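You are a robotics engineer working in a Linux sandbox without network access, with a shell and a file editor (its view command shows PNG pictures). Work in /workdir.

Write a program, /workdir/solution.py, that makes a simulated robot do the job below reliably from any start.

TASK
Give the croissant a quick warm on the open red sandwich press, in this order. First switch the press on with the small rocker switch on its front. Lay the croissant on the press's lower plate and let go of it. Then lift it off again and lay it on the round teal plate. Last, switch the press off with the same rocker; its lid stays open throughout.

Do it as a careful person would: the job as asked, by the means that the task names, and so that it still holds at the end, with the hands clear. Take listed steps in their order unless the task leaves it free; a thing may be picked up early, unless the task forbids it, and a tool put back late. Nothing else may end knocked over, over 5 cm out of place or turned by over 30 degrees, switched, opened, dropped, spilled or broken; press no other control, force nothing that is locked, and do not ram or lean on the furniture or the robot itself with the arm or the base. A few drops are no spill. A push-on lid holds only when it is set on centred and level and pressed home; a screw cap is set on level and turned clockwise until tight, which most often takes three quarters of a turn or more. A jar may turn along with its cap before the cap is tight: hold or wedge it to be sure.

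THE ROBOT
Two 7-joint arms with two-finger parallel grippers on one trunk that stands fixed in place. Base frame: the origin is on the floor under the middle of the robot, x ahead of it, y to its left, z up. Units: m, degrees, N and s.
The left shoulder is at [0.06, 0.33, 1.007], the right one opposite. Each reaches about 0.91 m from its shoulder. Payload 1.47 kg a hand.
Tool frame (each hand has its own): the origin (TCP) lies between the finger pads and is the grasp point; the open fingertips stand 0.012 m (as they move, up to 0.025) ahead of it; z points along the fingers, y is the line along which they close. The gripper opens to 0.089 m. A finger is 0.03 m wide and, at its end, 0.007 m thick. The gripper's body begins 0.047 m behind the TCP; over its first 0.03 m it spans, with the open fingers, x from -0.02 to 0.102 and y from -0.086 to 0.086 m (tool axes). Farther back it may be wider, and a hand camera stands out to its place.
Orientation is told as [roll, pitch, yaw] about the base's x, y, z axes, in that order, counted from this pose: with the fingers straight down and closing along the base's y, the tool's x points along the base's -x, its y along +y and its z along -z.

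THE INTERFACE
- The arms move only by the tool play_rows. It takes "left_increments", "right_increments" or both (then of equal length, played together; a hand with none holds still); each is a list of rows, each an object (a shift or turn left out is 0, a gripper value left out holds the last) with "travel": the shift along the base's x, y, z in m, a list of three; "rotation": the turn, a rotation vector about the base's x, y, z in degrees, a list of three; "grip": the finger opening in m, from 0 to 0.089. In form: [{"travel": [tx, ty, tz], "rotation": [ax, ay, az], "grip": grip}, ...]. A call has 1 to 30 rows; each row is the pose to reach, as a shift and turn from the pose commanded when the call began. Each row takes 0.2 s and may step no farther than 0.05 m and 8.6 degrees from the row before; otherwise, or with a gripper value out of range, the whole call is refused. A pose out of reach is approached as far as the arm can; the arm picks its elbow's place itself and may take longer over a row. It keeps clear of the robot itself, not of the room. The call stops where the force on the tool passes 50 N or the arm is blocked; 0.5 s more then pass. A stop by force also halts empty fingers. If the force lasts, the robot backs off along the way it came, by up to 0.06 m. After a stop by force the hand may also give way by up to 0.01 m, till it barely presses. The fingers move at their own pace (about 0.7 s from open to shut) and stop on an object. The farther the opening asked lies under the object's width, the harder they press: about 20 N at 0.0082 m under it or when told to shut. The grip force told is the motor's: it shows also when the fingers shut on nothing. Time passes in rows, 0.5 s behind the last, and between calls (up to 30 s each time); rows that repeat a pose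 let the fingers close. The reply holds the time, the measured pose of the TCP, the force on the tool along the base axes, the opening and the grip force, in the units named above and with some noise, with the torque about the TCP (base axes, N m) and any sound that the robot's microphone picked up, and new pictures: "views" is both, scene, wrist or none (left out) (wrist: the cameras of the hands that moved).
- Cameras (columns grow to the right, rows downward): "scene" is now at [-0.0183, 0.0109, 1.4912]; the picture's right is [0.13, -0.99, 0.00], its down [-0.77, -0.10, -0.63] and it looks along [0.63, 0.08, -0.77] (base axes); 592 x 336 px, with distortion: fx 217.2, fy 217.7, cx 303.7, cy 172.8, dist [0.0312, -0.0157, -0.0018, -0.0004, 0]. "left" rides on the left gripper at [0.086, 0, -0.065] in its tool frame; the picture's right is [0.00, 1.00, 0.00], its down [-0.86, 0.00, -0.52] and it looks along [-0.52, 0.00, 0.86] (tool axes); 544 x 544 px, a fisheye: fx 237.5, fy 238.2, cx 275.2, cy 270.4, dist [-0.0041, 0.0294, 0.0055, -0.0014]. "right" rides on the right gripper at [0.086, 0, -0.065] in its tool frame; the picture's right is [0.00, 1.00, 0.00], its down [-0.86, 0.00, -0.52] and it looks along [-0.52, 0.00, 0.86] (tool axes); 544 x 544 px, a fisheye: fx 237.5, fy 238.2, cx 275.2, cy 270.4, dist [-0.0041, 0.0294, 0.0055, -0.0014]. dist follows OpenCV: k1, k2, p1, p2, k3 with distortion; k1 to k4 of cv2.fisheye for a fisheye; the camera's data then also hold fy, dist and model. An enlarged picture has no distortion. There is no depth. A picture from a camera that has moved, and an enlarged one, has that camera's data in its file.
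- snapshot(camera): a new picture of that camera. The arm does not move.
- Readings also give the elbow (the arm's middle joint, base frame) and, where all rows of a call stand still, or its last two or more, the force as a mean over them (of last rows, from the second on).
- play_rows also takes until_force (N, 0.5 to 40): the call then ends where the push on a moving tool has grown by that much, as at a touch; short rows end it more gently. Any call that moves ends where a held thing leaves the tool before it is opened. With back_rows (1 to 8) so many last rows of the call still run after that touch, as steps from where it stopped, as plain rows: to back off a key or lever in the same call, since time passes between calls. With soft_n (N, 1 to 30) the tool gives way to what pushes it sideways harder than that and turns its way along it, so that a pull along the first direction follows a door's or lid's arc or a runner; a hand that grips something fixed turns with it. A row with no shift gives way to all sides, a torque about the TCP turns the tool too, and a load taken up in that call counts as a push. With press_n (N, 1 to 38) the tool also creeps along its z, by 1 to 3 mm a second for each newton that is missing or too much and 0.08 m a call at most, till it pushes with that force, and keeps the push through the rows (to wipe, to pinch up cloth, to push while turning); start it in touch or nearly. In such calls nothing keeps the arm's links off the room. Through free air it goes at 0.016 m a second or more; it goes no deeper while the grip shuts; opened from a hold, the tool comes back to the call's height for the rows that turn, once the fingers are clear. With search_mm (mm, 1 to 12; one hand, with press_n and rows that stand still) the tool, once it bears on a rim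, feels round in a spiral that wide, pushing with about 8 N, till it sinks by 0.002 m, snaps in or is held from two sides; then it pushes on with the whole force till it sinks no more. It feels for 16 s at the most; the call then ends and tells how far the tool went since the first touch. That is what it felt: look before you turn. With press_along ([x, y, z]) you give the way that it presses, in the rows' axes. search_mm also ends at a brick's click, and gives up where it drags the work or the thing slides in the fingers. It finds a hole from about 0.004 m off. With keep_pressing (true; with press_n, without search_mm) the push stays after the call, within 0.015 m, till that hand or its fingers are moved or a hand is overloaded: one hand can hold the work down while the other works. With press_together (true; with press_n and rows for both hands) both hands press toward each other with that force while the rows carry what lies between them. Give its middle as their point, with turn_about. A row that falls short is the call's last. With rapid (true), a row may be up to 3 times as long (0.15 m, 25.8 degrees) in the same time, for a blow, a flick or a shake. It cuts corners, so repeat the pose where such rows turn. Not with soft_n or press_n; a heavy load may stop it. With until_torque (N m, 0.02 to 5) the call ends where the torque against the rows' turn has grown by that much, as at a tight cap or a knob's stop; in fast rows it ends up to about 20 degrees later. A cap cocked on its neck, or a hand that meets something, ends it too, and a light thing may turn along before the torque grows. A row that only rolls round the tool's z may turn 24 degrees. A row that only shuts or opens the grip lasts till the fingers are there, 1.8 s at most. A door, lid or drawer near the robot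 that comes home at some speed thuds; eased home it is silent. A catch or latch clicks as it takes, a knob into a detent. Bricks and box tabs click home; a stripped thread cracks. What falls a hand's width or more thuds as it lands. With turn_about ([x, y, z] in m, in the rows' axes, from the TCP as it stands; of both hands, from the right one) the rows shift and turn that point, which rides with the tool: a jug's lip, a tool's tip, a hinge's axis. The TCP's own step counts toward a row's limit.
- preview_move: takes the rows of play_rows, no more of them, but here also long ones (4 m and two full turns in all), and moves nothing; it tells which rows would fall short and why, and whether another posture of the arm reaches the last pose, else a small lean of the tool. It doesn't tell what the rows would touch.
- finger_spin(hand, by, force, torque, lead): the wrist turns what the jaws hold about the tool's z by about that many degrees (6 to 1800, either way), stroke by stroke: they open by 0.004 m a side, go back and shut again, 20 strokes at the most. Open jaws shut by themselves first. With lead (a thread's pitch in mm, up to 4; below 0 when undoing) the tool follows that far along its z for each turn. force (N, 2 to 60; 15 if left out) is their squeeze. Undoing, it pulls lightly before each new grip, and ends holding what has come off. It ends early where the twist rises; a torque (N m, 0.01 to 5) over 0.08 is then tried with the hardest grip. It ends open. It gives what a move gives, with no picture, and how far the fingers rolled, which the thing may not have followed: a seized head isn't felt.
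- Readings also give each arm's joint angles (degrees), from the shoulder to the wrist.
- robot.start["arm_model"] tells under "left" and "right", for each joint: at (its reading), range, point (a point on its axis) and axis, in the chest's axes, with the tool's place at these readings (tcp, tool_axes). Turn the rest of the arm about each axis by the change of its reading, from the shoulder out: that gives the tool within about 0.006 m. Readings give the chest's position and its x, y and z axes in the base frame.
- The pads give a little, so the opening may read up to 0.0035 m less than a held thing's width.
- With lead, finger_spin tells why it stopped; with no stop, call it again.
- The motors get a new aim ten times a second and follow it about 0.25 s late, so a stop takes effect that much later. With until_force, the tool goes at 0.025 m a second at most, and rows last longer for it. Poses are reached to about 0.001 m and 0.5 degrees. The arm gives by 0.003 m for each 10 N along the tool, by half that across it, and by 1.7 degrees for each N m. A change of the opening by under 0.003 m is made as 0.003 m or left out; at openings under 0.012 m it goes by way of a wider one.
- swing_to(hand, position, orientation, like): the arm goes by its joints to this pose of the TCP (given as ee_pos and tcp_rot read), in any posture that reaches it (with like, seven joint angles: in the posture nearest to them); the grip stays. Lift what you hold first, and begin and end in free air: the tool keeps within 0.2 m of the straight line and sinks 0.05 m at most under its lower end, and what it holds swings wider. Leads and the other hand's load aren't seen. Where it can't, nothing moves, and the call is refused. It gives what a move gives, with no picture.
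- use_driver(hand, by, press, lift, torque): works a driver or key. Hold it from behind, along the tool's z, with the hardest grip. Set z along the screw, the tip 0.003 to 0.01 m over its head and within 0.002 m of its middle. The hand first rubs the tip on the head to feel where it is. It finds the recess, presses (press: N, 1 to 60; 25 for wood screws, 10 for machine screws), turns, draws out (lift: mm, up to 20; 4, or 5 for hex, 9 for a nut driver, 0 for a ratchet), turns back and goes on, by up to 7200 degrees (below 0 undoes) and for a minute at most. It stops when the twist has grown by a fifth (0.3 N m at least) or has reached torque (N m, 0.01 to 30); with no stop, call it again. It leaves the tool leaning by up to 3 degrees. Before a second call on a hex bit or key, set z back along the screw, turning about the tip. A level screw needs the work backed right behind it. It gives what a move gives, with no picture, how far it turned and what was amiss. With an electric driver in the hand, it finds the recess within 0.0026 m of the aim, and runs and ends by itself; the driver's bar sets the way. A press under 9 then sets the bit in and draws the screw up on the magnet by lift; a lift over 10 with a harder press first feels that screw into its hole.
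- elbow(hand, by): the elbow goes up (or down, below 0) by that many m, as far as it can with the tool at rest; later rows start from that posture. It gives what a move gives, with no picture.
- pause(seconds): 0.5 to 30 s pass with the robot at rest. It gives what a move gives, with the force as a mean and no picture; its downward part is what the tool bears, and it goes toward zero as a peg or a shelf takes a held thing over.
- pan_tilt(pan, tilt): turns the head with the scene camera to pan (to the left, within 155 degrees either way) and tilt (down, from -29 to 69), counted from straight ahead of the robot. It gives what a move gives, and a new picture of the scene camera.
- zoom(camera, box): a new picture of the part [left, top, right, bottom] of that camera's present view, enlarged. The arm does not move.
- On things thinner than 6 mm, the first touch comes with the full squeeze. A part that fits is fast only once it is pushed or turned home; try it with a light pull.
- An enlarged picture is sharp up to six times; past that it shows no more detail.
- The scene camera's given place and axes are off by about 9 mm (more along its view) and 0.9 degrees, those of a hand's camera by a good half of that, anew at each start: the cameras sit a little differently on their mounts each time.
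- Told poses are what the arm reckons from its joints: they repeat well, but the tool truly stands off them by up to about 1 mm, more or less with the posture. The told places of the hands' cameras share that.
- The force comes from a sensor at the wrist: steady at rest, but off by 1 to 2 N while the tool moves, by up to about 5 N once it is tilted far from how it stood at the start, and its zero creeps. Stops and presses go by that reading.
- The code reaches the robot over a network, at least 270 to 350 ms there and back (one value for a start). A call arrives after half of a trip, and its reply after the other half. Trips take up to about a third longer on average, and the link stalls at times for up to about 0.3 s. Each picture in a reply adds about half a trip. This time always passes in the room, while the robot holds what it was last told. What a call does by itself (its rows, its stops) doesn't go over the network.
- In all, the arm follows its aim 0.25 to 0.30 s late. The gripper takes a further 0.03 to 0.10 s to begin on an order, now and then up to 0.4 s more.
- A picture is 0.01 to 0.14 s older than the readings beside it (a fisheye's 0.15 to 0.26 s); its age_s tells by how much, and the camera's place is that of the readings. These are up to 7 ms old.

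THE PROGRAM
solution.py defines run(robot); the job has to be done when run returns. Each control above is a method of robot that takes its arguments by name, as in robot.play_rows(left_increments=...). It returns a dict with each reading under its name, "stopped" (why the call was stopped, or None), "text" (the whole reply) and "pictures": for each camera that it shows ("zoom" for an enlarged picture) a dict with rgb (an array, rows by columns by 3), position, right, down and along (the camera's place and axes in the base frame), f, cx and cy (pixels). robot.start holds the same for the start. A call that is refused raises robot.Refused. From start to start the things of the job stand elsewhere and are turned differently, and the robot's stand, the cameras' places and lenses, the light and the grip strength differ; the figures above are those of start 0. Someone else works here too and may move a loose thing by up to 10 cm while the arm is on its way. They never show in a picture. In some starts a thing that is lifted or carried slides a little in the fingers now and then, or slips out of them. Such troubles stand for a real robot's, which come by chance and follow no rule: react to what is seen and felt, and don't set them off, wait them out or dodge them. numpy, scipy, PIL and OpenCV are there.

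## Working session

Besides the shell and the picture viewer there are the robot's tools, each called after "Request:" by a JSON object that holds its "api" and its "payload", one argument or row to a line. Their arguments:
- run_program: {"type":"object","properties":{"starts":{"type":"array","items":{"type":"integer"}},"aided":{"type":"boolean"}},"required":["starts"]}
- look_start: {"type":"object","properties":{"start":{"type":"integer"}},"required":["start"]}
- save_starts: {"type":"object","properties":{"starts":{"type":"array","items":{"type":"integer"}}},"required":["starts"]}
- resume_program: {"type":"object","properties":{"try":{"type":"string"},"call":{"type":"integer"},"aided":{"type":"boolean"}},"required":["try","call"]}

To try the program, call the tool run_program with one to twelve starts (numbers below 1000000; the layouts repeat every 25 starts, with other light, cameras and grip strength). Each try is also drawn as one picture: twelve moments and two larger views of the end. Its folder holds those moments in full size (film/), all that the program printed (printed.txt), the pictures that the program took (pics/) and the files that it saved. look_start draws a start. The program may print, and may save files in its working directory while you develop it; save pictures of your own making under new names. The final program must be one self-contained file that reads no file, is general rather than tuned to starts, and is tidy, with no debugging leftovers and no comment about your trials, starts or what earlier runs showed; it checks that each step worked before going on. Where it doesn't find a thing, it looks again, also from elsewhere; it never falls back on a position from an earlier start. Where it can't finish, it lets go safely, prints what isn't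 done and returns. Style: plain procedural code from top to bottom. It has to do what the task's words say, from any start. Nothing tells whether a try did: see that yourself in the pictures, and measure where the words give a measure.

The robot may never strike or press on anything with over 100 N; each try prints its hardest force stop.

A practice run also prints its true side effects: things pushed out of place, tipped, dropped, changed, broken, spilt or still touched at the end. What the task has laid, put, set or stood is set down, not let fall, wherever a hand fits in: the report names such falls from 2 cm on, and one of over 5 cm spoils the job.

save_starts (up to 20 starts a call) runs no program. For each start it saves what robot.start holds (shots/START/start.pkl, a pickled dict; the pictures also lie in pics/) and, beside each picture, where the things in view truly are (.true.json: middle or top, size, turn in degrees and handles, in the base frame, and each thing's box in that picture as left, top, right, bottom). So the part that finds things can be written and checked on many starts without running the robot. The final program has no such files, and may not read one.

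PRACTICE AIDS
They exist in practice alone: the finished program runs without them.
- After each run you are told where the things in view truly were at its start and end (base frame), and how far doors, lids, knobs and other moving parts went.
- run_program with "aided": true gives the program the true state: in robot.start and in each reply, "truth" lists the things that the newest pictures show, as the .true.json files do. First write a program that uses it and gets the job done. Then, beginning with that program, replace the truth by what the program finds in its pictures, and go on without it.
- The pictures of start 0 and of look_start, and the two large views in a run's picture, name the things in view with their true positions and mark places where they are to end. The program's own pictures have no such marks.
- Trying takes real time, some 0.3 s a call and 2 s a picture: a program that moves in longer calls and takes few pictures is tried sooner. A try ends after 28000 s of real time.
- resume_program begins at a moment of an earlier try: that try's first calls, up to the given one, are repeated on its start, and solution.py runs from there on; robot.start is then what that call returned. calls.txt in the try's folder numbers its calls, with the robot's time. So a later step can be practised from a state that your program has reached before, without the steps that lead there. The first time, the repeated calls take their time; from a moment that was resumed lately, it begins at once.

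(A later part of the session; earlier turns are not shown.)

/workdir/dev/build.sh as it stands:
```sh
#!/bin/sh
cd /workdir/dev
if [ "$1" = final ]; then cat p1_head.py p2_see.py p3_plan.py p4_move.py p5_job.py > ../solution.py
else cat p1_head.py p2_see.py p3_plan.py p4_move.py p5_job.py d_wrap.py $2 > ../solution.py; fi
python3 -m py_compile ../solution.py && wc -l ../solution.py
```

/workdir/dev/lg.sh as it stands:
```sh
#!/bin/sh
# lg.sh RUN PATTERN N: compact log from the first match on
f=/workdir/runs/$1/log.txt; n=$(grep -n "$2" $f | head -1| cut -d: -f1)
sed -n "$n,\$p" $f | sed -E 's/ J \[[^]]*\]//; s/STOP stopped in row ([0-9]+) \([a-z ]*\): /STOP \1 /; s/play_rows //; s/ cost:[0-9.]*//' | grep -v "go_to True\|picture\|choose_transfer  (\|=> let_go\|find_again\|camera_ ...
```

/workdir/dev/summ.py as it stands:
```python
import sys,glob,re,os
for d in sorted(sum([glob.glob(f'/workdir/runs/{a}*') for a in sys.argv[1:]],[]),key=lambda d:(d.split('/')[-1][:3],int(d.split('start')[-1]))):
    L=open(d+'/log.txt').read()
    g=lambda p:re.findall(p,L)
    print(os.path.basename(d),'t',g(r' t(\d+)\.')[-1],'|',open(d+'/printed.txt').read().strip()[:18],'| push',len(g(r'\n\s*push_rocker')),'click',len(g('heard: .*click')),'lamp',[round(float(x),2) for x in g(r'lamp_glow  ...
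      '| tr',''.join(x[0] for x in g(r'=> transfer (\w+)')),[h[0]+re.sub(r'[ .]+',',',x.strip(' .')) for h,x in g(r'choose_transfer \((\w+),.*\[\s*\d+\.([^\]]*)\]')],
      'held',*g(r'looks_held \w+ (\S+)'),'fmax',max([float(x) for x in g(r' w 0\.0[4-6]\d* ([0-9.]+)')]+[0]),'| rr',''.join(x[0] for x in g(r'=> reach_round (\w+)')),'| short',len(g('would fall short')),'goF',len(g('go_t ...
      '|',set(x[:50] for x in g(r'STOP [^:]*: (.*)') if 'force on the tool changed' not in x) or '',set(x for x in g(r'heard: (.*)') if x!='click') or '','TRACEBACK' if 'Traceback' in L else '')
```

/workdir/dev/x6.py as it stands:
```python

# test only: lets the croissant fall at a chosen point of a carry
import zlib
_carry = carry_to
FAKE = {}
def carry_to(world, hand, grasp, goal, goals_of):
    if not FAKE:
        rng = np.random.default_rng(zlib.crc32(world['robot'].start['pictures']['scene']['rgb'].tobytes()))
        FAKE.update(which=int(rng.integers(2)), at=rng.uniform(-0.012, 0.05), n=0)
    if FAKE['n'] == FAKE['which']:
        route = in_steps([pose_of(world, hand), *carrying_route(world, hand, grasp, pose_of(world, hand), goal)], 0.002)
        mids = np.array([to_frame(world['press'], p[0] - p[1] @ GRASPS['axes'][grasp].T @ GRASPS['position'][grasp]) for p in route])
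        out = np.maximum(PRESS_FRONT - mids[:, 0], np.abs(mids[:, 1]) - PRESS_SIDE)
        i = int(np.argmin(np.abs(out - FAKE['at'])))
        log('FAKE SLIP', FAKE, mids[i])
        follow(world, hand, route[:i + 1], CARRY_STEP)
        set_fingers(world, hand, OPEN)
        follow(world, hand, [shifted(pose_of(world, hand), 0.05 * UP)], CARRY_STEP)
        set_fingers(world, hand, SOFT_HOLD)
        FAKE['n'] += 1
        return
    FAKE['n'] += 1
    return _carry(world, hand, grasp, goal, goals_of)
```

View /tmp/m.png

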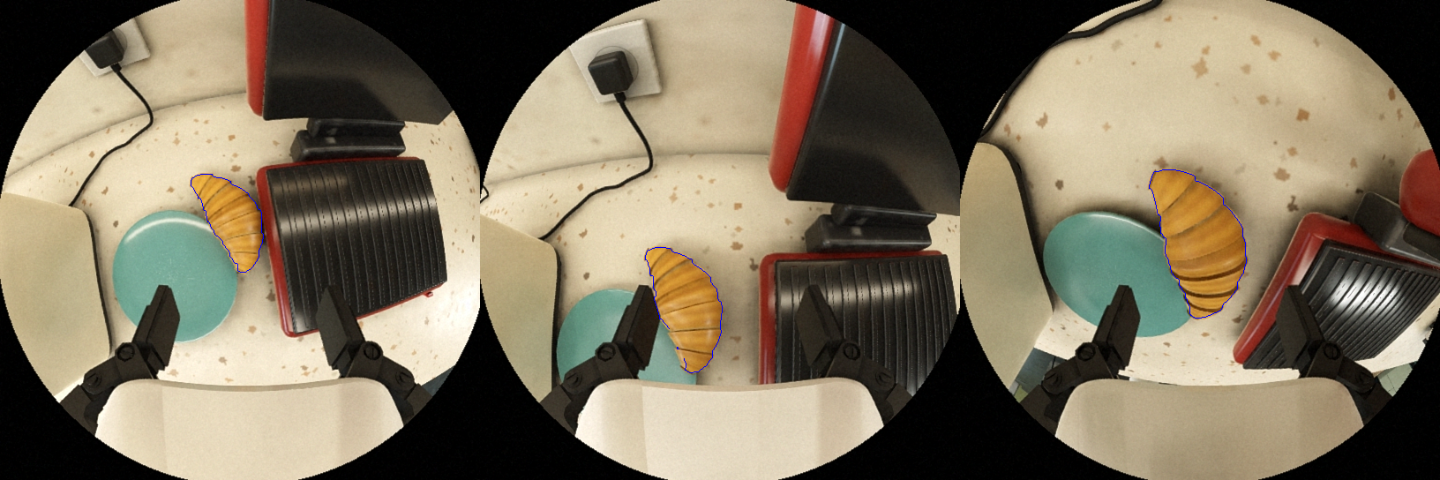

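```bash
cd /workdir/dev && grep -h "held thing left" ../runs/0[12][0-9]*/log.txt ../runs/030*/log.txt | grep -v " n1 " | grep -E " n(1[0-9]|2[0-9]) " | sed -E 's/.* (n[0-9]+) <\[([^]]*)\].*row ([0-9]+).*/\1 r\3 [\2]/' | tr '\n' ';'; sed -i 's/which=int(rng.integers(2)), at=rng.uniform(-0.012, 0.05)/which=1, at=rng.uniform(-0.005, 0.06)/' x6.py && ./build.sh dev x6.py
```

```text
n26 r20 [0.6358, 0.2161, 0.982];n28 r7 [0.6233, -0.447, 0.9571];n17 r11 [0.6861, 0.4274, 0.982];n20 r7 [0.8302, -0.1955, 0.9853];n19 r1 [0.5827, -0.1773, 0.9618];n10 r2 [0.584, -0.1968, 0.966];n10 r5 [0.5818, -0.2344, 0.9711];n10 r10 [0.5817, -0.1701, 0.9636];n19 r19 [0.5909, -0.1752, 0.9387];n10 r7 [0.5902, -0.2155, 0.9655];n12 r10 [0.5876, -0.2124, 0.9659];n10 r9 [0.5878, -0.1972, 0.9634];n20 r1 [0.5856, -0.1703, 0.9622];n14 r13 [0.5966, -0.2412, 0.9594];n10 r8 [0.5911, -0.2546, 0.9671];n10 r10 [0.5869, -0.2227, 0.9633];n20 r1 [0.5936, -0.2126, 0.965];n10 r10 [0.5861, -0.2122, 0.9634];n10 r1 [0.5875, -0.2293, 0.9633];n10 r10 [0.5884, -0.2201, 0.9603];n10 r5 [0.585, -0.2886, 0.9712];n10 r10 [0.5865, -0.213, 0.9645];n11 r11 [0.5902, -0.2213, 0.9658];n10 r9 [0.5871, -0.2431, 0.9663];n26 r16 [0.699, -0.1178, 1.0197];n25 r21 [0.7872, -0.139, 1.0243];n27 r10 [0.7239, 0.2537, 1.0202];n21 r13 [0.5105, 0.6271, 1.0137];n28 r8 [0.4661, 0.4221, 1.0183];n28 r7 [0.6046, -0.4255, 0.9638];1237 ../solution.py
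```

Request:
{"api": "run_program", "payload": {
  "starts": [400,402,403,404,407,409,410,411,412,414],
  "aided": true
}}

```text
start 400: the program ran to its end; ended at 251 s after 139 calls; force stops 0; side effects: treat croissant broken; picture: runs/031_start400/film.png
truly, at the start (base frame, m): sandwich press switch middle [0.699, -0.11, 0.928], turned to -7.0 degrees (shut -7.0, open 7.0); croissant middle [0.568, -0.267, 0.927], turned -62.0 degrees; second sandwich press plate top [0.819, 0.0, 0.958], turned -90.0 degrees; teal plate middle [0.695, 0.272, 0.908], turned -5.0 degrees
truly, at the end (base frame, m): sandwich press switch middle [0.699, -0.11, 0.928], turned to -7.0 degrees (shut -7.0, open 7.0); croissant middle [0.699, 0.268, 0.935], turned -20.0 degrees; second sandwich press plate top [0.819, 0.0, 0.958], turned -90.0 degrees; teal plate middle [0.695, 0.272, 0.908], turned -5.0 degrees; toaster browning dial middle [0.671, 0.47, 0.938], turned to 100.0 degrees (shut 0.0, open 250.0); mini oven door middle [0.697, -0.611, 1.043], turned to -0.0 degrees (shut 0.0, open 88.0); toaster cancel button middle [0.675, 0.53, 0.938], slid to -0.0 (shut 0.0, open 0.002)
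truly, parts that move: sandwich press switch turns from -7 (shut) to 7 (open) degrees: -7 at the start, -7 to 7 on the way, -7 at the end; toaster browning dial turns from 0 (shut) to 250 (open) degrees: 100 at the start, 100 to 100 on the way, 100 at the end; mini oven door turns from 0 (shut) to 88 (open) degrees: -0 at the start, -0 to -0 on the way, -0 at the end; toaster cancel button slides from 0 (shut) to 2 (open) mm: -0 at the start, -0 to -0 on the way, -0 at the end; toaster lever slides from 0 (shut) to 76 (open) mm: -0 at the start, -0 to -0 on the way, -0 at the end; sandwich press plate turns from 0 (shut) to 100 (open) degrees: 100 at the start, 100 to 100 on the way, 100 at the end; napkin drawer slides from 0 (shut) to 420 (open) mm: -0 at the start, -0 to -0 on the way, -0 at the end
The croissant was warmed and lies on the teal plate; the press is off.

start 402: the program ran to its end; ended at 475 s after 243 calls; force stops 0; side effects: none; picture: runs/031_start402/film.png
truly, at the start (base frame, m): sandwich press switch middle [0.699, -0.16, 0.928], turned to -7.0 degrees (shut -7.0, open 7.0); croissant middle [0.595, -0.414, 0.927], turned 10.0 degrees; second sandwich press plate top [0.819, -0.05, 0.958], turned -90.0 degrees; teal plate middle [0.796, 0.243, 0.908], turned -99.0 degrees
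truly, at the end (base frame, m): sandwich press switch middle [0.699, -0.16, 0.928], turned to -7.0 degrees (shut -7.0, open 7.0); croissant middle [0.804, 0.157, 0.931], turned 2.0 degrees; second sandwich press plate top [0.819, -0.05, 0.958], turned -90.0 degrees; teal plate middle [0.794, 0.274, 0.908], turned -99.0 degrees; toaster browning dial middle [0.671, 0.423, 0.938], turned to 100.0 degrees (shut 0.0, open 250.0); toaster cancel button middle [0.675, 0.483, 0.938], slid to -0.0 (shut 0.0, open 0.002); mini oven door middle [0.697, -0.661, 1.043], turned to -0.0 degrees (shut 0.0, open 88.0); toaster lever middle [0.781, 0.453, 1.026], slid to -0.0 (shut 0.0, open 0.076)
truly, parts that move: sandwich press switch turns from -7 (shut) to 7 (open) degrees: -7 at the start, -7 to 7 on the way, -7 at the end; toaster browning dial turns from 0 (shut) to 250 (open) degrees: 100 at the start, 100 to 100 on the way, 100 at the end; toaster lever slides from 0 (shut) to 76 (open) mm: -0 at the start, -0 to -0 on the way, -0 at the end; mini oven door turns from 0 (shut) to 88 (open) degrees: -0 at the start, -0 to -0 on the way, -0 at the end; sandwich press plate turns from 0 (shut) to 100 (open) degrees: 100 at the start, 100 to 100 on the way, 100 at the end; toaster cancel button slides from 0 (shut) to 2 (open) mm: -0 at the start, -0 to -0 on the way, -0 at the end; utensil drawer slides from 0 (shut) to 420 (open) mm: 0 at the start, 0 to 0 on the way, 0 at the end; napkin drawer slides from 0 (shut) to 420 (open) mm: -0 at the start, -0 to -0 on the way, -0 at the end
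Not done: laying the croissant on the teal plate.

start 403: the program ran to its end; ended at 261 s after 138 calls; force stops 0; side effects: treat croissant was dropped, not set down; croissant was let fall 7 cm into its place; picture: runs/031_start403/film.png
truly, at the start (base frame, m): sandwich press switch middle [0.699, -0.16, 0.928], turned to -7.0 degrees (shut -7.0, open 7.0); croissant middle [0.606, -0.274, 0.927], turned 58.0 degrees; second sandwich press plate top [0.819, -0.05, 0.958], turned -90.0 degrees; teal plate middle [0.676, 0.249, 0.908], turned 94.0 degrees
truly, at the end (base frame, m): sandwich press switch middle [0.699, -0.16, 0.928], turned to -7.0 degrees (shut -7.0, open 7.0); croissant middle [0.736, 0.168, 0.927], turned 21.0 degrees; second sandwich press plate top [0.819, -0.05, 0.958], turned -90.0 degrees; teal plate middle [0.665, 0.27, 0.908], turned 94.0 degrees; toaster browning dial middle [0.671, 0.42, 0.938], turned to 100.0 degrees (shut 0.0, open 250.0); toaster cancel button middle [0.675, 0.48, 0.938], slid to -0.0 (shut 0.0, open 0.002); mini oven door middle [0.697, -0.661, 1.043], turned to -0.0 degrees (shut 0.0, open 88.0); toaster lever middle [0.781, 0.45, 1.026], slid to -0.0 (shut 0.0, open 0.076)
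truly, parts that move: sandwich press switch turns from -7 (shut) to 7 (open) degrees: -7 at the start, -7 to 7 on the way, -7 at the end; toaster browning dial turns from 0 (shut) to 250 (open) degrees: 100 at the start, 100 to 100 on the way, 100 at the end; toaster lever slides from 0 (shut) to 76 (open) mm: -0 at the start, -0 to -0 on the way, -0 at the end; mini oven door turns from 0 (shut) to 88 (open) degrees: -0 at the start, -0 to -0 on the way, -0 at the end; toaster cancel button slides from 0 (shut) to 2 (open) mm: -0 at the start, -0 to -0 on the way, -0 at the end; sandwich press plate turns from 0 (shut) to 100 (open) degrees: 100 at the start, 100 to 100 on the way, 100 at the end
Not done: laying the croissant on the teal plate.

start 404: the program ran to its end; ended at 397 s after 187 calls; force stops 0; side effects: treat croissant was dropped, not set down; croissant was let fall 7 cm into its place; picture: runs/031_start404/film.png
truly, at the start (base frame, m): sandwich press switch middle [0.699, -0.16, 0.928], turned to -7.0 degrees (shut -7.0, open 7.0); croissant middle [0.845, -0.263, 0.927], turned 1.0 degrees; second sandwich press plate top [0.819, -0.05, 0.958], turned -90.0 degrees; teal plate middle [0.777, 0.244, 0.908], turned -173.0 degrees
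truly, at the end (base frame, m): sandwich press switch middle [0.699, -0.16, 0.928], turned to -7.0 degrees (shut -7.0, open 7.0); croissant middle [0.785, 0.154, 0.929], turned 4.0 degrees; second sandwich press plate top [0.819, -0.05, 0.958], turned -90.0 degrees; teal plate middle [0.776, 0.273, 0.908], turned -173.0 degrees; toaster browning dial middle [0.671, 0.422, 0.938], turned to 100.0 degrees (shut 0.0, open 250.0); toaster cancel button middle [0.675, 0.482, 0.938], slid to -0.0 (shut 0.0, open 0.002); mini oven door middle [0.697, -0.661, 1.043], turned to -0.0 degrees (shut 0.0, open 88.0); toaster lever middle [0.781, 0.452, 1.026], slid to -0.0 (shut 0.0, open 0.076)
truly, parts that move: sandwich press switch turns from -7 (shut) to 7 (open) degrees: -7 at the start, -7 to 7 on the way, -7 at the end; toaster browning dial turns from 0 (shut) to 250 (open) degrees: 100 at the start, 100 to 100 on the way, 100 at the end; toaster lever slides from 0 (shut) to 76 (open) mm: -0 at the start, -0 to -0 on the way, -0 at the end; mini oven door turns from 0 (shut) to 88 (open) degrees: -0 at the start, -0 to -0 on the way, -0 at the end; toaster cancel button slides from 0 (shut) to 2 (open) mm: -0 at the start, -0 to -0 on the way, -0 at the end; sandwich press plate turns from 0 (shut) to 100 (open) degrees: 100 at the start, 100 to 100 on the way, 100 at the end
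Not done: laying the croissant on the teal plate.

start 407: the program ran to its end; ended at 229 s after 122 calls; force stops 0; side effects: none; picture: runs/031_start407/film.png
truly, at the start (base frame, m): sandwich press switch middle [0.699, -0.16, 0.928], turned to -7.0 degrees (shut -7.0, open 7.0); croissant middle [0.644, -0.39, 0.927], turned 175.0 degrees; second sandwich press plate top [0.819, -0.05, 0.958], turned -90.0 degrees; teal plate middle [0.75, 0.23, 0.908], turned 90.0 degrees
truly, at the end (base frame, m): sandwich press switch middle [0.699, -0.16, 0.928], turned to -7.0 degrees (shut -7.0, open 7.0); croissant middle [0.756, 0.217, 0.933], turned -150.0 degrees; second sandwich press plate top [0.819, -0.05, 0.958], turned -90.0 degrees; teal plate middle [0.75, 0.23, 0.908], turned 90.0 degrees; toaster browning dial middle [0.671, 0.42, 0.938], turned to 100.0 degrees (shut 0.0, open 250.0); toaster cancel button middle [0.675, 0.48, 0.938], slid to -0.0 (shut 0.0, open 0.002); mini oven door middle [0.697, -0.661, 1.043], turned to -0.0 degrees (shut 0.0, open 88.0); toaster lever middle [0.781, 0.45, 1.026], slid to -0.0 (shut 0.0, open 0.076)
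truly, parts that move: sandwich press switch turns from -7 (shut) to 7 (open) degrees: -7 at the start, -7 to 7 on the way, -7 at the end; toaster browning dial turns from 0 (shut) to 250 (open) degrees: 100 at the start, 100 to 100 on the way, 100 at the end; toaster cancel button slides from 0 (shut) to 2 (open) mm: -0 at the start, -0 to -0 on the way, -0 at the end; toaster lever slides from 0 (shut) to 76 (open) mm: -0 at the start, -0 to -0 on the way, -0 at the end; mini oven door turns from 0 (shut) to 88 (open) degrees: -0 at the start, -0 to -0 on the way, -0 at the end; sandwich press plate turns from 0 (shut) to 100 (open) degrees: 100 at the start, 100 to 100 on the way, 100 at the end; utensil drawer slides from 0 (shut) to 420 (open) mm: 0 at the start, 0 to 0 on the way, 0 at the end; napkin drawer slides from 0 (shut) to 420 (open) mm: -0 at the start, -0 to -0 on the way, -0 at the end
The croissant was warmed and lies on the teal plate; the press is off.

start 409: the program ran to its end; ended at 299 s after 155 calls; force stops 0; side effects: none; picture: runs/031_start409/film.png
truly, at the start (base frame, m): sandwich press switch middle [0.699, -0.16, 0.928], turned to -7.0 degrees (shut -7.0, open 7.0); croissant middle [0.608, -0.339, 0.927], turned 143.0 degrees; second sandwich press plate top [0.819, -0.05, 0.958], turned -90.0 degrees; teal plate middle [0.664, 0.234, 0.908], turned 75.0 degrees
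truly, at the end (base frame, m): sandwich press switch middle [0.699, -0.16, 0.928], turned to -7.0 degrees (shut -7.0, open 7.0); croissant middle [0.653, 0.279, 0.938], turned -172.0 degrees; second sandwich press plate top [0.819, -0.05, 0.958], turned -90.0 degrees; teal plate middle [0.648, 0.27, 0.908], turned 82.0 degrees; toaster browning dial middle [0.671, 0.42, 0.938], turned to 100.0 degrees (shut 0.0, open 250.0); toaster cancel button middle [0.675, 0.48, 0.938], slid to -0.0 (shut 0.0, open 0.002); mini oven door middle [0.697, -0.661, 1.043], turned to -0.0 degrees (shut 0.0, open 88.0); toaster lever middle [0.781, 0.45, 1.026], slid to -0.0 (shut 0.0, open 0.076)
truly, parts that move: sandwich press switch turns from -7 (shut) to 7 (open) degrees: -7 at the start, -7 to 7 on the way, -7 at the end; toaster browning dial turns from 0 (shut) to 250 (open) degrees: 100 at the start, 100 to 100 on the way, 100 at the end; toaster lever slides from 0 (shut) to 76 (open) mm: -0 at the start, -0 to -0 on the way, -0 at the end; mini oven door turns from 0 (shut) to 88 (open) degrees: -0 at the start, -0 to -0 on the way, -0 at the end; toaster cancel button slides from 0 (shut) to 2 (open) mm: -0 at the start, -0 to -0 on the way, -0 at the end; sandwich press plate turns from 0 (shut) to 100 (open) degrees: 100 at the start, 100 to 100 on the way, 100 at the end; utensil drawer slides from 0 (shut) to 420 (open) mm: 0 at the start, 0 to 0 on the way, 0 at the end; napkin drawer slides from 0 (shut) to 420 (open) mm: -0 at the start, -0 to -0 on the way, -0 at the end
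The croissant was warmed and lies on the teal plate; the press is off.

start 410: the program ran to its end; ended at 221 s after 144 calls; force stops 0; side effects: croissant was let fall 5 cm into its place; picture: runs/031_start410/film.png
truly, at the start (base frame, m): sandwich press switch middle [0.699, -0.21, 0.928], turned to -7.0 degrees (shut -7.0, open 7.0); croissant middle [0.601, -0.524, 0.927], turned 1.0 degrees; second sandwich press plate top [0.819, -0.1, 0.958], turned -90.0 degrees; teal plate middle [0.805, 0.192, 0.908], turned 176.0 degrees
truly, at the end (base frame, m): sandwich press switch middle [0.699, -0.21, 0.927], turned to 6.9 degrees (shut -7.0, open 7.0); croissant middle [0.664, -0.234, 0.932], turned -66.0 degrees; second sandwich press plate top [0.819, -0.1, 0.958], turned -90.0 degrees; teal plate middle [0.805, 0.192, 0.908], turned 176.0 degrees; toaster cancel button middle [0.675, 0.43, 0.938], slid to -0.0 (shut 0.0, open 0.002); toaster browning dial middle [0.671, 0.37, 0.938], turned to 100.0 degrees (shut 0.0, open 250.0); toaster lever middle [0.781, 0.4, 1.026], slid to -0.0 (shut 0.0, open 0.076)
truly, parts that move: sandwich press switch turns from -7 (shut) to 7 (open) degrees: -7 at the start, -7 to 7 on the way, 6.9 at the end; toaster browning dial turns from 0 (shut) to 250 (open) degrees: 100 at the start, 100 to 100 on the way, 100 at the end; toaster lever slides from 0 (shut) to 76 (open) mm: -0 at the start, -0 to -0 on the way, -0 at the end; toaster cancel button slides from 0 (shut) to 2 (open) mm: -0 at the start, -0 to -0 on the way, -0 at the end; sandwich press plate turns from 0 (shut) to 100 (open) degrees: 100 at the start, 100 to 100 on the way, 100 at the end; mini oven door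 turns from 0 (shut) to 88 (open) degrees: -0 at the start, -0 to -0 on the way, -0 at the end; utensil drawer slides from 0 (shut) to 420 (open) mm: 0 at the start, 0 to 0 on the way, 0 at the end
Not done: warming the croissant on the press; laying it on the teal plate; switching the press off.

start 411: the program ran to its end; ended at 228 s after 126 calls; force stops 0; side effects: none; picture: runs/031_start411/film.png
truly, at the start (base frame, m): sandwich press switch middle [0.699, -0.16, 0.928], turned to -7.0 degrees (shut -7.0, open 7.0); croissant middle [0.527, -0.264, 0.927], turned 67.0 degrees; second sandwich press plate top [0.819, -0.05, 0.958], turned -90.0 degrees; teal plate middle [0.75, 0.23, 0.908], turned 90.0 degrees
truly, at the end (base frame, m): sandwich press switch middle [0.699, -0.16, 0.928], turned to -7.0 degrees (shut -7.0, open 7.0); croissant middle [0.748, 0.216, 0.933], turned 179.0 degrees; second sandwich press plate top [0.819, -0.05, 0.958], turned -90.0 degrees; teal plate middle [0.75, 0.23, 0.908], turned 90.0 degrees; toaster browning dial middle [0.671, 0.42, 0.938], turned to 100.0 degrees (shut 0.0, open 250.0); toaster cancel button middle [0.675, 0.48, 0.938], slid to -0.0 (shut 0.0, open 0.002); mini oven door middle [0.697, -0.661, 1.043], turned to -0.0 degrees (shut 0.0, open 88.0); toaster lever middle [0.781, 0.45, 1.026], slid to -0.0 (shut 0.0, open 0.076)
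truly, parts that move: sandwich press switch turns from -7 (shut) to 7 (open) degrees: -7 at the start, -7 to 7 on the way, -7 at the end; toaster browning dial turns from 0 (shut) to 250 (open) degrees: 100 at the start, 100 to 100 on the way, 100 at the end; toaster lever slides from 0 (shut) to 76 (open) mm: -0 at the start, -0 to -0 on the way, -0 at the end; mini oven door turns from 0 (shut) to 88 (open) degrees: -0 at the start, -0 to -0 on the way, -0 at the end; toaster cancel button slides from 0 (shut) to 2 (open) mm: -0 at the start, -0 to -0 on the way, -0 at the end; sandwich press plate turns from 0 (shut) to 100 (open) degrees: 100 at the start, 100 to 100 on the way, 100 at the end; napkin drawer slides from 0 (shut) to 420 (open) mm: -0 at the start, -0 to -0 on the way, -0 at the end
The croissant was warmed and lies on the teal plate; the press is off.

start 412: the program ran to its end; ended at 282 s after 147 calls; force stops 0; side effects: none; picture: runs/031_start412/film.png
truly, at the start (base frame, m): sandwich press switch middle [0.699, -0.16, 0.928], turned to -7.0 degrees (shut -7.0, open 7.0); croissant middle [0.55, -0.503, 0.927], turned -116.0 degrees; second sandwich press plate top [0.819, -0.05, 0.958], turned -90.0 degrees; teal plate middle [0.71, 0.23, 0.908], turned 97.0 degrees
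truly, at the end (base frame, m): sandwich press switch middle [0.699, -0.16, 0.928], turned to -7.0 degrees (shut -7.0, open 7.0); croissant middle [0.698, 0.269, 0.938], turned -131.0 degrees; second sandwich press plate top [0.819, -0.05, 0.958], turned -90.0 degrees; teal plate middle [0.698, 0.277, 0.908], turned 104.0 degrees; toaster browning dial middle [0.671, 0.42, 0.938], turned to 100.0 degrees (shut 0.0, open 250.0); toaster cancel button middle [0.675, 0.48, 0.938], slid to -0.0 (shut 0.0, open 0.002); mini oven door middle [0.697, -0.661, 1.043], turned to -0.0 degrees (shut 0.0, open 88.0); toaster lever middle [0.781, 0.45, 1.026], slid to -0.0 (shut 0.0, open 0.076)
truly, parts that move: sandwich press switch turns from -7 (shut) to 7 (open) degrees: -7 at the start, -7 to 7 on the way, -7 at the end; toaster browning dial turns from 0 (shut) to 250 (open) degrees: 100 at the start, 100 to 100 on the way, 100 at the end; toaster lever slides from 0 (shut) to 76 (open) mm: -0 at the start, -0 to -0 on the way, -0 at the end; mini oven door turns from 0 (shut) to 88 (open) degrees: -0 at the start, -0 to -0 on the way, -0 at the end; toaster cancel button slides from 0 (shut) to 2 (open) mm: -0 at the start, -0 to -0 on the way, -0 at the end; sandwich press plate turns from 0 (shut) to 100 (open) degrees: 100 at the start, 100 to 100 on the way, 100 at the end; utensil drawer slides from 0 (shut) to 420 (open) mm: 0 at the start, 0 to 0 on the way, 0 at the end; napkin drawer slides from 0 (shut) to 420 (open) mm: -0 at the start, -0 to -0 on the way, -0 at the end
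The croissant was warmed and lies on the teal plate; the press is off.

start 414: the program ran to its end; ended at 280 s after 149 calls; force stops 0; side effects: none; picture: runs/031_start414/film.png
truly, at the start (base frame, m): sandwich press switch middle [0.699, -0.16, 0.928], turned to -7.0 degrees (shut -7.0, open 7.0); croissant middle [0.633, -0.393, 0.927], turned 155.0 degrees; second sandwich press plate top [0.819, -0.05, 0.958], turned -90.0 degrees; teal plate middle [0.767, 0.244, 0.908], turned 93.0 degrees
truly, at the end (base frame, m): sandwich press switch middle [0.699, -0.16, 0.928], turned to -7.0 degrees (shut -7.0, open 7.0); croissant middle [0.771, 0.239, 0.935], turned -171.0 degrees; second sandwich press plate top [0.819, -0.05, 0.958], turned -90.0 degrees; teal plate middle [0.767, 0.244, 0.908], turned 93.0 degrees; toaster browning dial middle [0.671, 0.42, 0.938], turned to 100.0 degrees (shut 0.0, open 250.0); toaster cancel button middle [0.675, 0.48, 0.938], slid to -0.0 (shut 0.0, open 0.002); mini oven door middle [0.697, -0.661, 1.043], turned to -0.0 degrees (shut 0.0, open 88.0); toaster lever middle [0.781, 0.45, 1.026], slid to -0.0 (shut 0.0, open 0.076)
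truly, parts that move: sandwich press switch turns from -7 (shut) to 7 (open) degrees: -7 at the start, -7 to 7 on the way, -7 at the end; toaster browning dial turns from 0 (shut) to 250 (open) degrees: 100 at the start, 100 to 100 on the way, 100 at the end; toaster lever slides from 0 (shut) to 76 (open) mm: -0 at the start, -0 to -0 on the way, -0 at the end; mini oven door turns from 0 (shut) to 88 (open) degrees: -0 at the start, -0 to -0 on the way, -0 at the end; toaster cancel button slides from 0 (shut) to 2 (open) mm: -0 at the start, -0 to -0 on the way, -0 at the end; sandwich press plate turns from 0 (shut) to 100 (open) degrees: 100 at the start, 100 to 100 on the way, 100 at the end; utensil drawer slides from 0 (shut) to 420 (open) mm: 0 at the start, 0 to 0 on the way, 0 at the end; napkin drawer slides from 0 (shut) to 420 (open) mm: -0 at the start, -0 to -0 on the way, -0 at the end
The croissant was warmed and lies on the teal plate; the press is off.
```

```bash
cd /workdir/dev && python3 summ.py 031 | sed -E 's/The croissant was  \| //; s/push 2 click 2 lamp \[[^]]*\] \| //; s/held [0-9. ]*//; s/\| \{.*//' | cut -c1-220; for s in 400 402 403 404 410; do f=../runs/031_start$s/log.txt; echo "== $s"; grep -A22 "FAKE SLIP" $f | grep -E "FAKE|find_croissant|picture" | head -4 | cut -c1-150; done; grep -nE " w 0\.0[3-6][0-9]* ([6-9]|[1-9][0-9])\.|pause \w+ [0-9.]+ ([6-9]|[1-9][0-9])\." ../runs/031_start400/log.txt | sed -E 's/ J \[[^]]*\]//' | cut -c1-200
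```

```text
031_start400 t 250 | tr TFT ['l42,0,0', 'l49,0,0', 'l0,10,-10'] fmax 7.5 | rr TTT | short 0 goF 0 ref 0 surv 1 regoal 0 
031_start402 t 474 | Not done: laying t | push 3 click 2 lamp [0.41, 0.39, 0.01] | tr FFTFFFFFFFFFF ['r42,0,0', 'r42,0,0', 'r42,0,0', 'l49,0,0'] fmax 4.0 | rr TTTT | short 0 goF 0 ref 0 surv 2 regoal 1 
031_start403 t 260 | Not done: laying t | tr TFFFFFFFFFF ['r42,0,0', 'r49,0,0'] fmax 3.8 | rr TT | short 0 goF 0 ref 0 surv 8 regoal 0 |   
031_start404 t 397 | Not done: laying t | tr FTFFFFFFFFFF ['r35,10,0', 'r35,0,0', 'l49,0,0'] fmax 3.5 | rr FTT | short 0 goF 0 ref 0 surv 1 regoal 0 |   
031_start407 t 228 | tr TFT ['r35,0,0', 'l49,0,0', 'l15,0,0'] fmax 4.4 | rr TTT | short 0 goF 0 ref 0 surv 1 regoal 0 |   
031_start409 t 298 | tr TFFFFT ['r42,0,0', 'r42,0,0', 'l55,0,-20'] fmax 3.8 | rr TTT | short 0 goF 0 ref 0 surv 1 regoal 0 
031_start410 t 220 | Not done: warming  | push 1 click 1 lamp [0.32] | tr TFFFFFFFFFFFFFFF ['r49,0,0', 'r49,0,0'] fmax 3.8 | rr TT | short 22 goF 14 ref 0 surv 1 regoal 2 |   
031_start411 t 228 | tr TFT ['l49,0,0', 'l49,0,0', 'l49,0,0'] fmax 3.8 | rr TTT | short 0 goF 0 ref 0 surv 1 regoal 0 |   
031_start412 t 281 | tr TFFFT ['r42,0,0', 'r49,0,0', 'l55,0,-20'] fmax 6.4 | rr TTT | short 0 goF 0 ref 0 surv 1 regoal 0 
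031_start414 t 279 | tr FFFTT ['r42,0,0', 'r42,0,0', 'r42,0,0', 'r35,0,0', 'l49,0,0'] fmax 3.9 | rr FTTTT | short 0 goF 0 ref 0 surv 1 regoal 0 
== 400
    FAKE SLIP {'which': 1, 'at': 0.02218530045677201, 'n': 1} [-0.07946022  0.17293732  1.00799357]
        #81 picture left
        #82 picture left
        #83 picture left
== 402
    FAKE SLIP {'which': 1, 'at': 0.05081365579336983, 'n': 1} [-0.14407295 -0.20058815  1.00218414]
        #72 picture right
        #73 picture right
        #74 picture right
== 403
    FAKE SLIP {'which': 1, 'at': 0.04775340475683001, 'n': 1} [-0.09360591  0.19733733  1.00799929]
        #70 picture right
        #71 picture right
        #72 picture right
== 404
    FAKE SLIP {'which': 1, 'at': 0.043267263509739855, 'n': 1} [-0.03576893  0.19259722  1.00798808]
        #79 picture left
        #80 picture left
        #81 picture left
== 410
    FAKE SLIP {'which': 1, 'at': 0.0038037023876357568, 'n': 1} [-0.11776608 -0.10561504  1.01161061]
        #80 picture right
        #81 picture right
        #82 picture right
106:      #47 t91.1 pause left 0.0524 7.1 [-0.18, 0.35, 0.14] 
214:      #101 t179.8 play_rows left n1 <[0.738, 0.2937, 0.9417] [-28, 0, -170]> F [0.5, -0.5, 1.1] w 0.0532 7.5 C[2, 1, -6] y-18 t105 foot0.889 STOP stopped in row 1 (left hand): the held thing left 
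```

```bash
cd /workdir/dev && ./lg.sh 031_start400 "#40 " 12 | cut -c1-200; ./lg.sh 031_start400 "#100 " 8 | cut -c1-200; echo; ./lg.sh 031_start410 "=> lift" 14 | cut -c1-260; grep "#4[0-9] .*play_rows" ../runs/031_start410/log.txt | grep -o "J \[[^]]*\]"
```

```text
#40 t80.0 left n13 <[0.5639, -0.2572, 0.9533] [-63, -42, -180]> F [-0.1, 0.5, 0.2] w 0.0888 0.0 C[11, -1, -26] y-62 t0 foot0.9 
track_croissant {frame:<[0.5686, -0.2668, 0.9268] [-62, 0, 0]> fit:0.9343} ERR [0.6, 0.2, -0.2] -0.0 
#42 t84.0 left n13 <[0.567, -0.2628, 0.9365] [-62, -42, -180]> F [-0.5, 0.7, 0.1] w 0.0888 0.0 C[4, -1, -9] y-62 t0 foot0.9 
track_croissant {frame:<[0.5688, -0.2672, 0.9268] [-61, 0, 0]> fit:0.8408} ERR [0.8, -0.2, -0.2] 0.8 
=> reach_round True  
#44 t86.7 left n1 <[0.5663, -0.2622, 0.9357] [-62, -42, -179]> F [-0.5, 0.1, -0.1] w 0.0568 2.9 C[7, 1, -7] y-62 t1 foot0.902 STOP 1 the held thing left the tool; the commanded pose is
#45 t88.0 pause left 0.0568 1.8 [-0.32, 0.33, -0.03] 
#46 t89.8 left n1 <[0.5663, -0.2624, 0.9355] [-62, -42, -180]> F [-0.6, 0.2, 0.1] w 0.056 5.9 C[8, 0, -8] y-62 t0 foot0.9 STOP 1 the held thing left the tool; the commanded pose is now
#47 t91.1 pause left 0.0524 7.1 [-0.18, 0.35, 0.14] 
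#48 t92.4 pause left 0.0624 0.7 [-0.16, 0.28, 0.18] 
#49 t93.8 pause left 0.052 3.5 [-0.17, 0.36, 0.21] 
#50 t95.1 pause left 0.052 4.1 [-0.02, 0.3, 0.85] 
#100 t178.0 pause left 0.0536 1.4 [0.23, 0.13, 0.81] 
#101 t179.8 left n1 <[0.738, 0.2937, 0.9417] [-28, 0, -170]> F [0.5, -0.5, 1.1] w 0.0532 7.5 C[2, 1, -6] y-18 t105 foot0.889 STOP 1 the held thing left the tool; the commanded pose is 
#102 t181.1 pause left 0.0508 1.0 [0.1, 0.25, 0.1] 
#103 t182.4 pause left 0.0508 1.1 [0.01, 0.32, -0.27] 
#104 t184.1 left n1 <[0.738, 0.2938, 0.9414] [-28, 0, -170]> F [0.3, -0.2, 0.1] w 0.0484 1.2 C[2, 1, -5] y-28 t102 foot0.894 STOP 1 the held thing left the tool; the commanded pose is 
#105 t185.4 pause left 0.0484 1.7 [0.0, 0.14, 0.09] 
=> squeeze True  
#107 t188.0 left n6 <[0.7383, 0.2939, 0.9658] [-28, 0, -170]> F [0.1, 0.2, -0.7] w 0.048 1.2 C[2, 1, -6] y-28 t101 foot0.918 

=> lift True  
carry_to  right 437 <[0.7936, -0.0703, 0.985] [170, 0, 0]> grill_goals
#45 t85.2 right n28 <[0.7442, -0.1666, 1.0212] [-8, -49, 180]> F [-1.4, 0.0, 1.3] w 0.0573 3.6 C[7, 0, -11] y-8 t0 foot0.983 
#46 t86.2 right n7 <[0.7447, -0.1669, 1.0205] [-8, -49, 180]> F [-1.4, 0.0, 1.3] w 0.0573 3.0 C[6, 0, -12] y-8 t0 foot0.982 
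choose_goal  right 437 ([490..<[0.8141, -0.0406, 0.985] [-10, 0, 0]>],arr)
#47 preview right hand would fall short: row 2, 3, 4, 5, 6, 7, 8, 9, 10, 11, 12, 13, 14, 15, 16, 17, 18, 19, 20, 21, 22, 23, 24, 25, 26, 27 (row 2: joint 1 at its end (1 is at the sh
#48 preview right hand would fall short: row 2, 3, 4, 5, 6, 7, 8, 9, 10, 11, 12, 13, 14, 15, 16, 17, 18, 19, 20, 21, 22, 23, 24, 25, 26, 27 (row 2: joint 1 at its end (1 is at the sh
#49 preview right hand would fall short: row 2, 3, 4, 5, 6, 7, 8, 9, 10, 11, 12, 13, 14, 15, 16, 17, 18, 19, 20, 21, 22, 23, 24, 25, 26, 27 (row 2: joint 1 at its end (1 is at the sh
#50 preview right hand would fall short: row 2, 3, 4, 5, 6, 7, 8, 9, 10, 11, 12, 13, 14, 15, 16, 17, 18, 19, 20, 21, 22, 23, 24, 25, 26, 27 (row 2: joint 1 at its end (1 is at the sh
#51 preview right hand would fall short: row 2, 3, 4, 5, 6, 7, 8, 9, 10, 11, 12, 13, 14, 15, 16, 17, 18, 19, 20, 21, 22, 23, 24, 25, 26, 27 (row 2: joint 1 at its end (1 is at the sh
#52 preview right hand would fall short: row 2, 3, 4, 5, 6, 7, 8, 9, 10, 11, 12, 13, 14, 15, 16, 17, 18, 19, 20, 21, 22, 23, 24, 25, 26, 27 (row 2: joint 1 at its end (1 is at the sh
=> choose_goal None  
choose_goal  right 437 ([108..<[0.5795, -0.0165, 0.927] [-10, 0, 0]>],arr)
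=> choose_goal <[0.5732, -0.3765, 0.927] [170, 0, 0]>  
J [84, -25, -97, 135, 49, -8, -77, 98, -466, 1269]
J [78, -19, -92, 134, 50, -2, -74, 91, -437, 1283]
J [175, -67, -92, 56, 68, -76, -118, 334, -300, 1120]
J [175, -67, -93, 57, 68, -76, -118, 334, -301, 1120]
```

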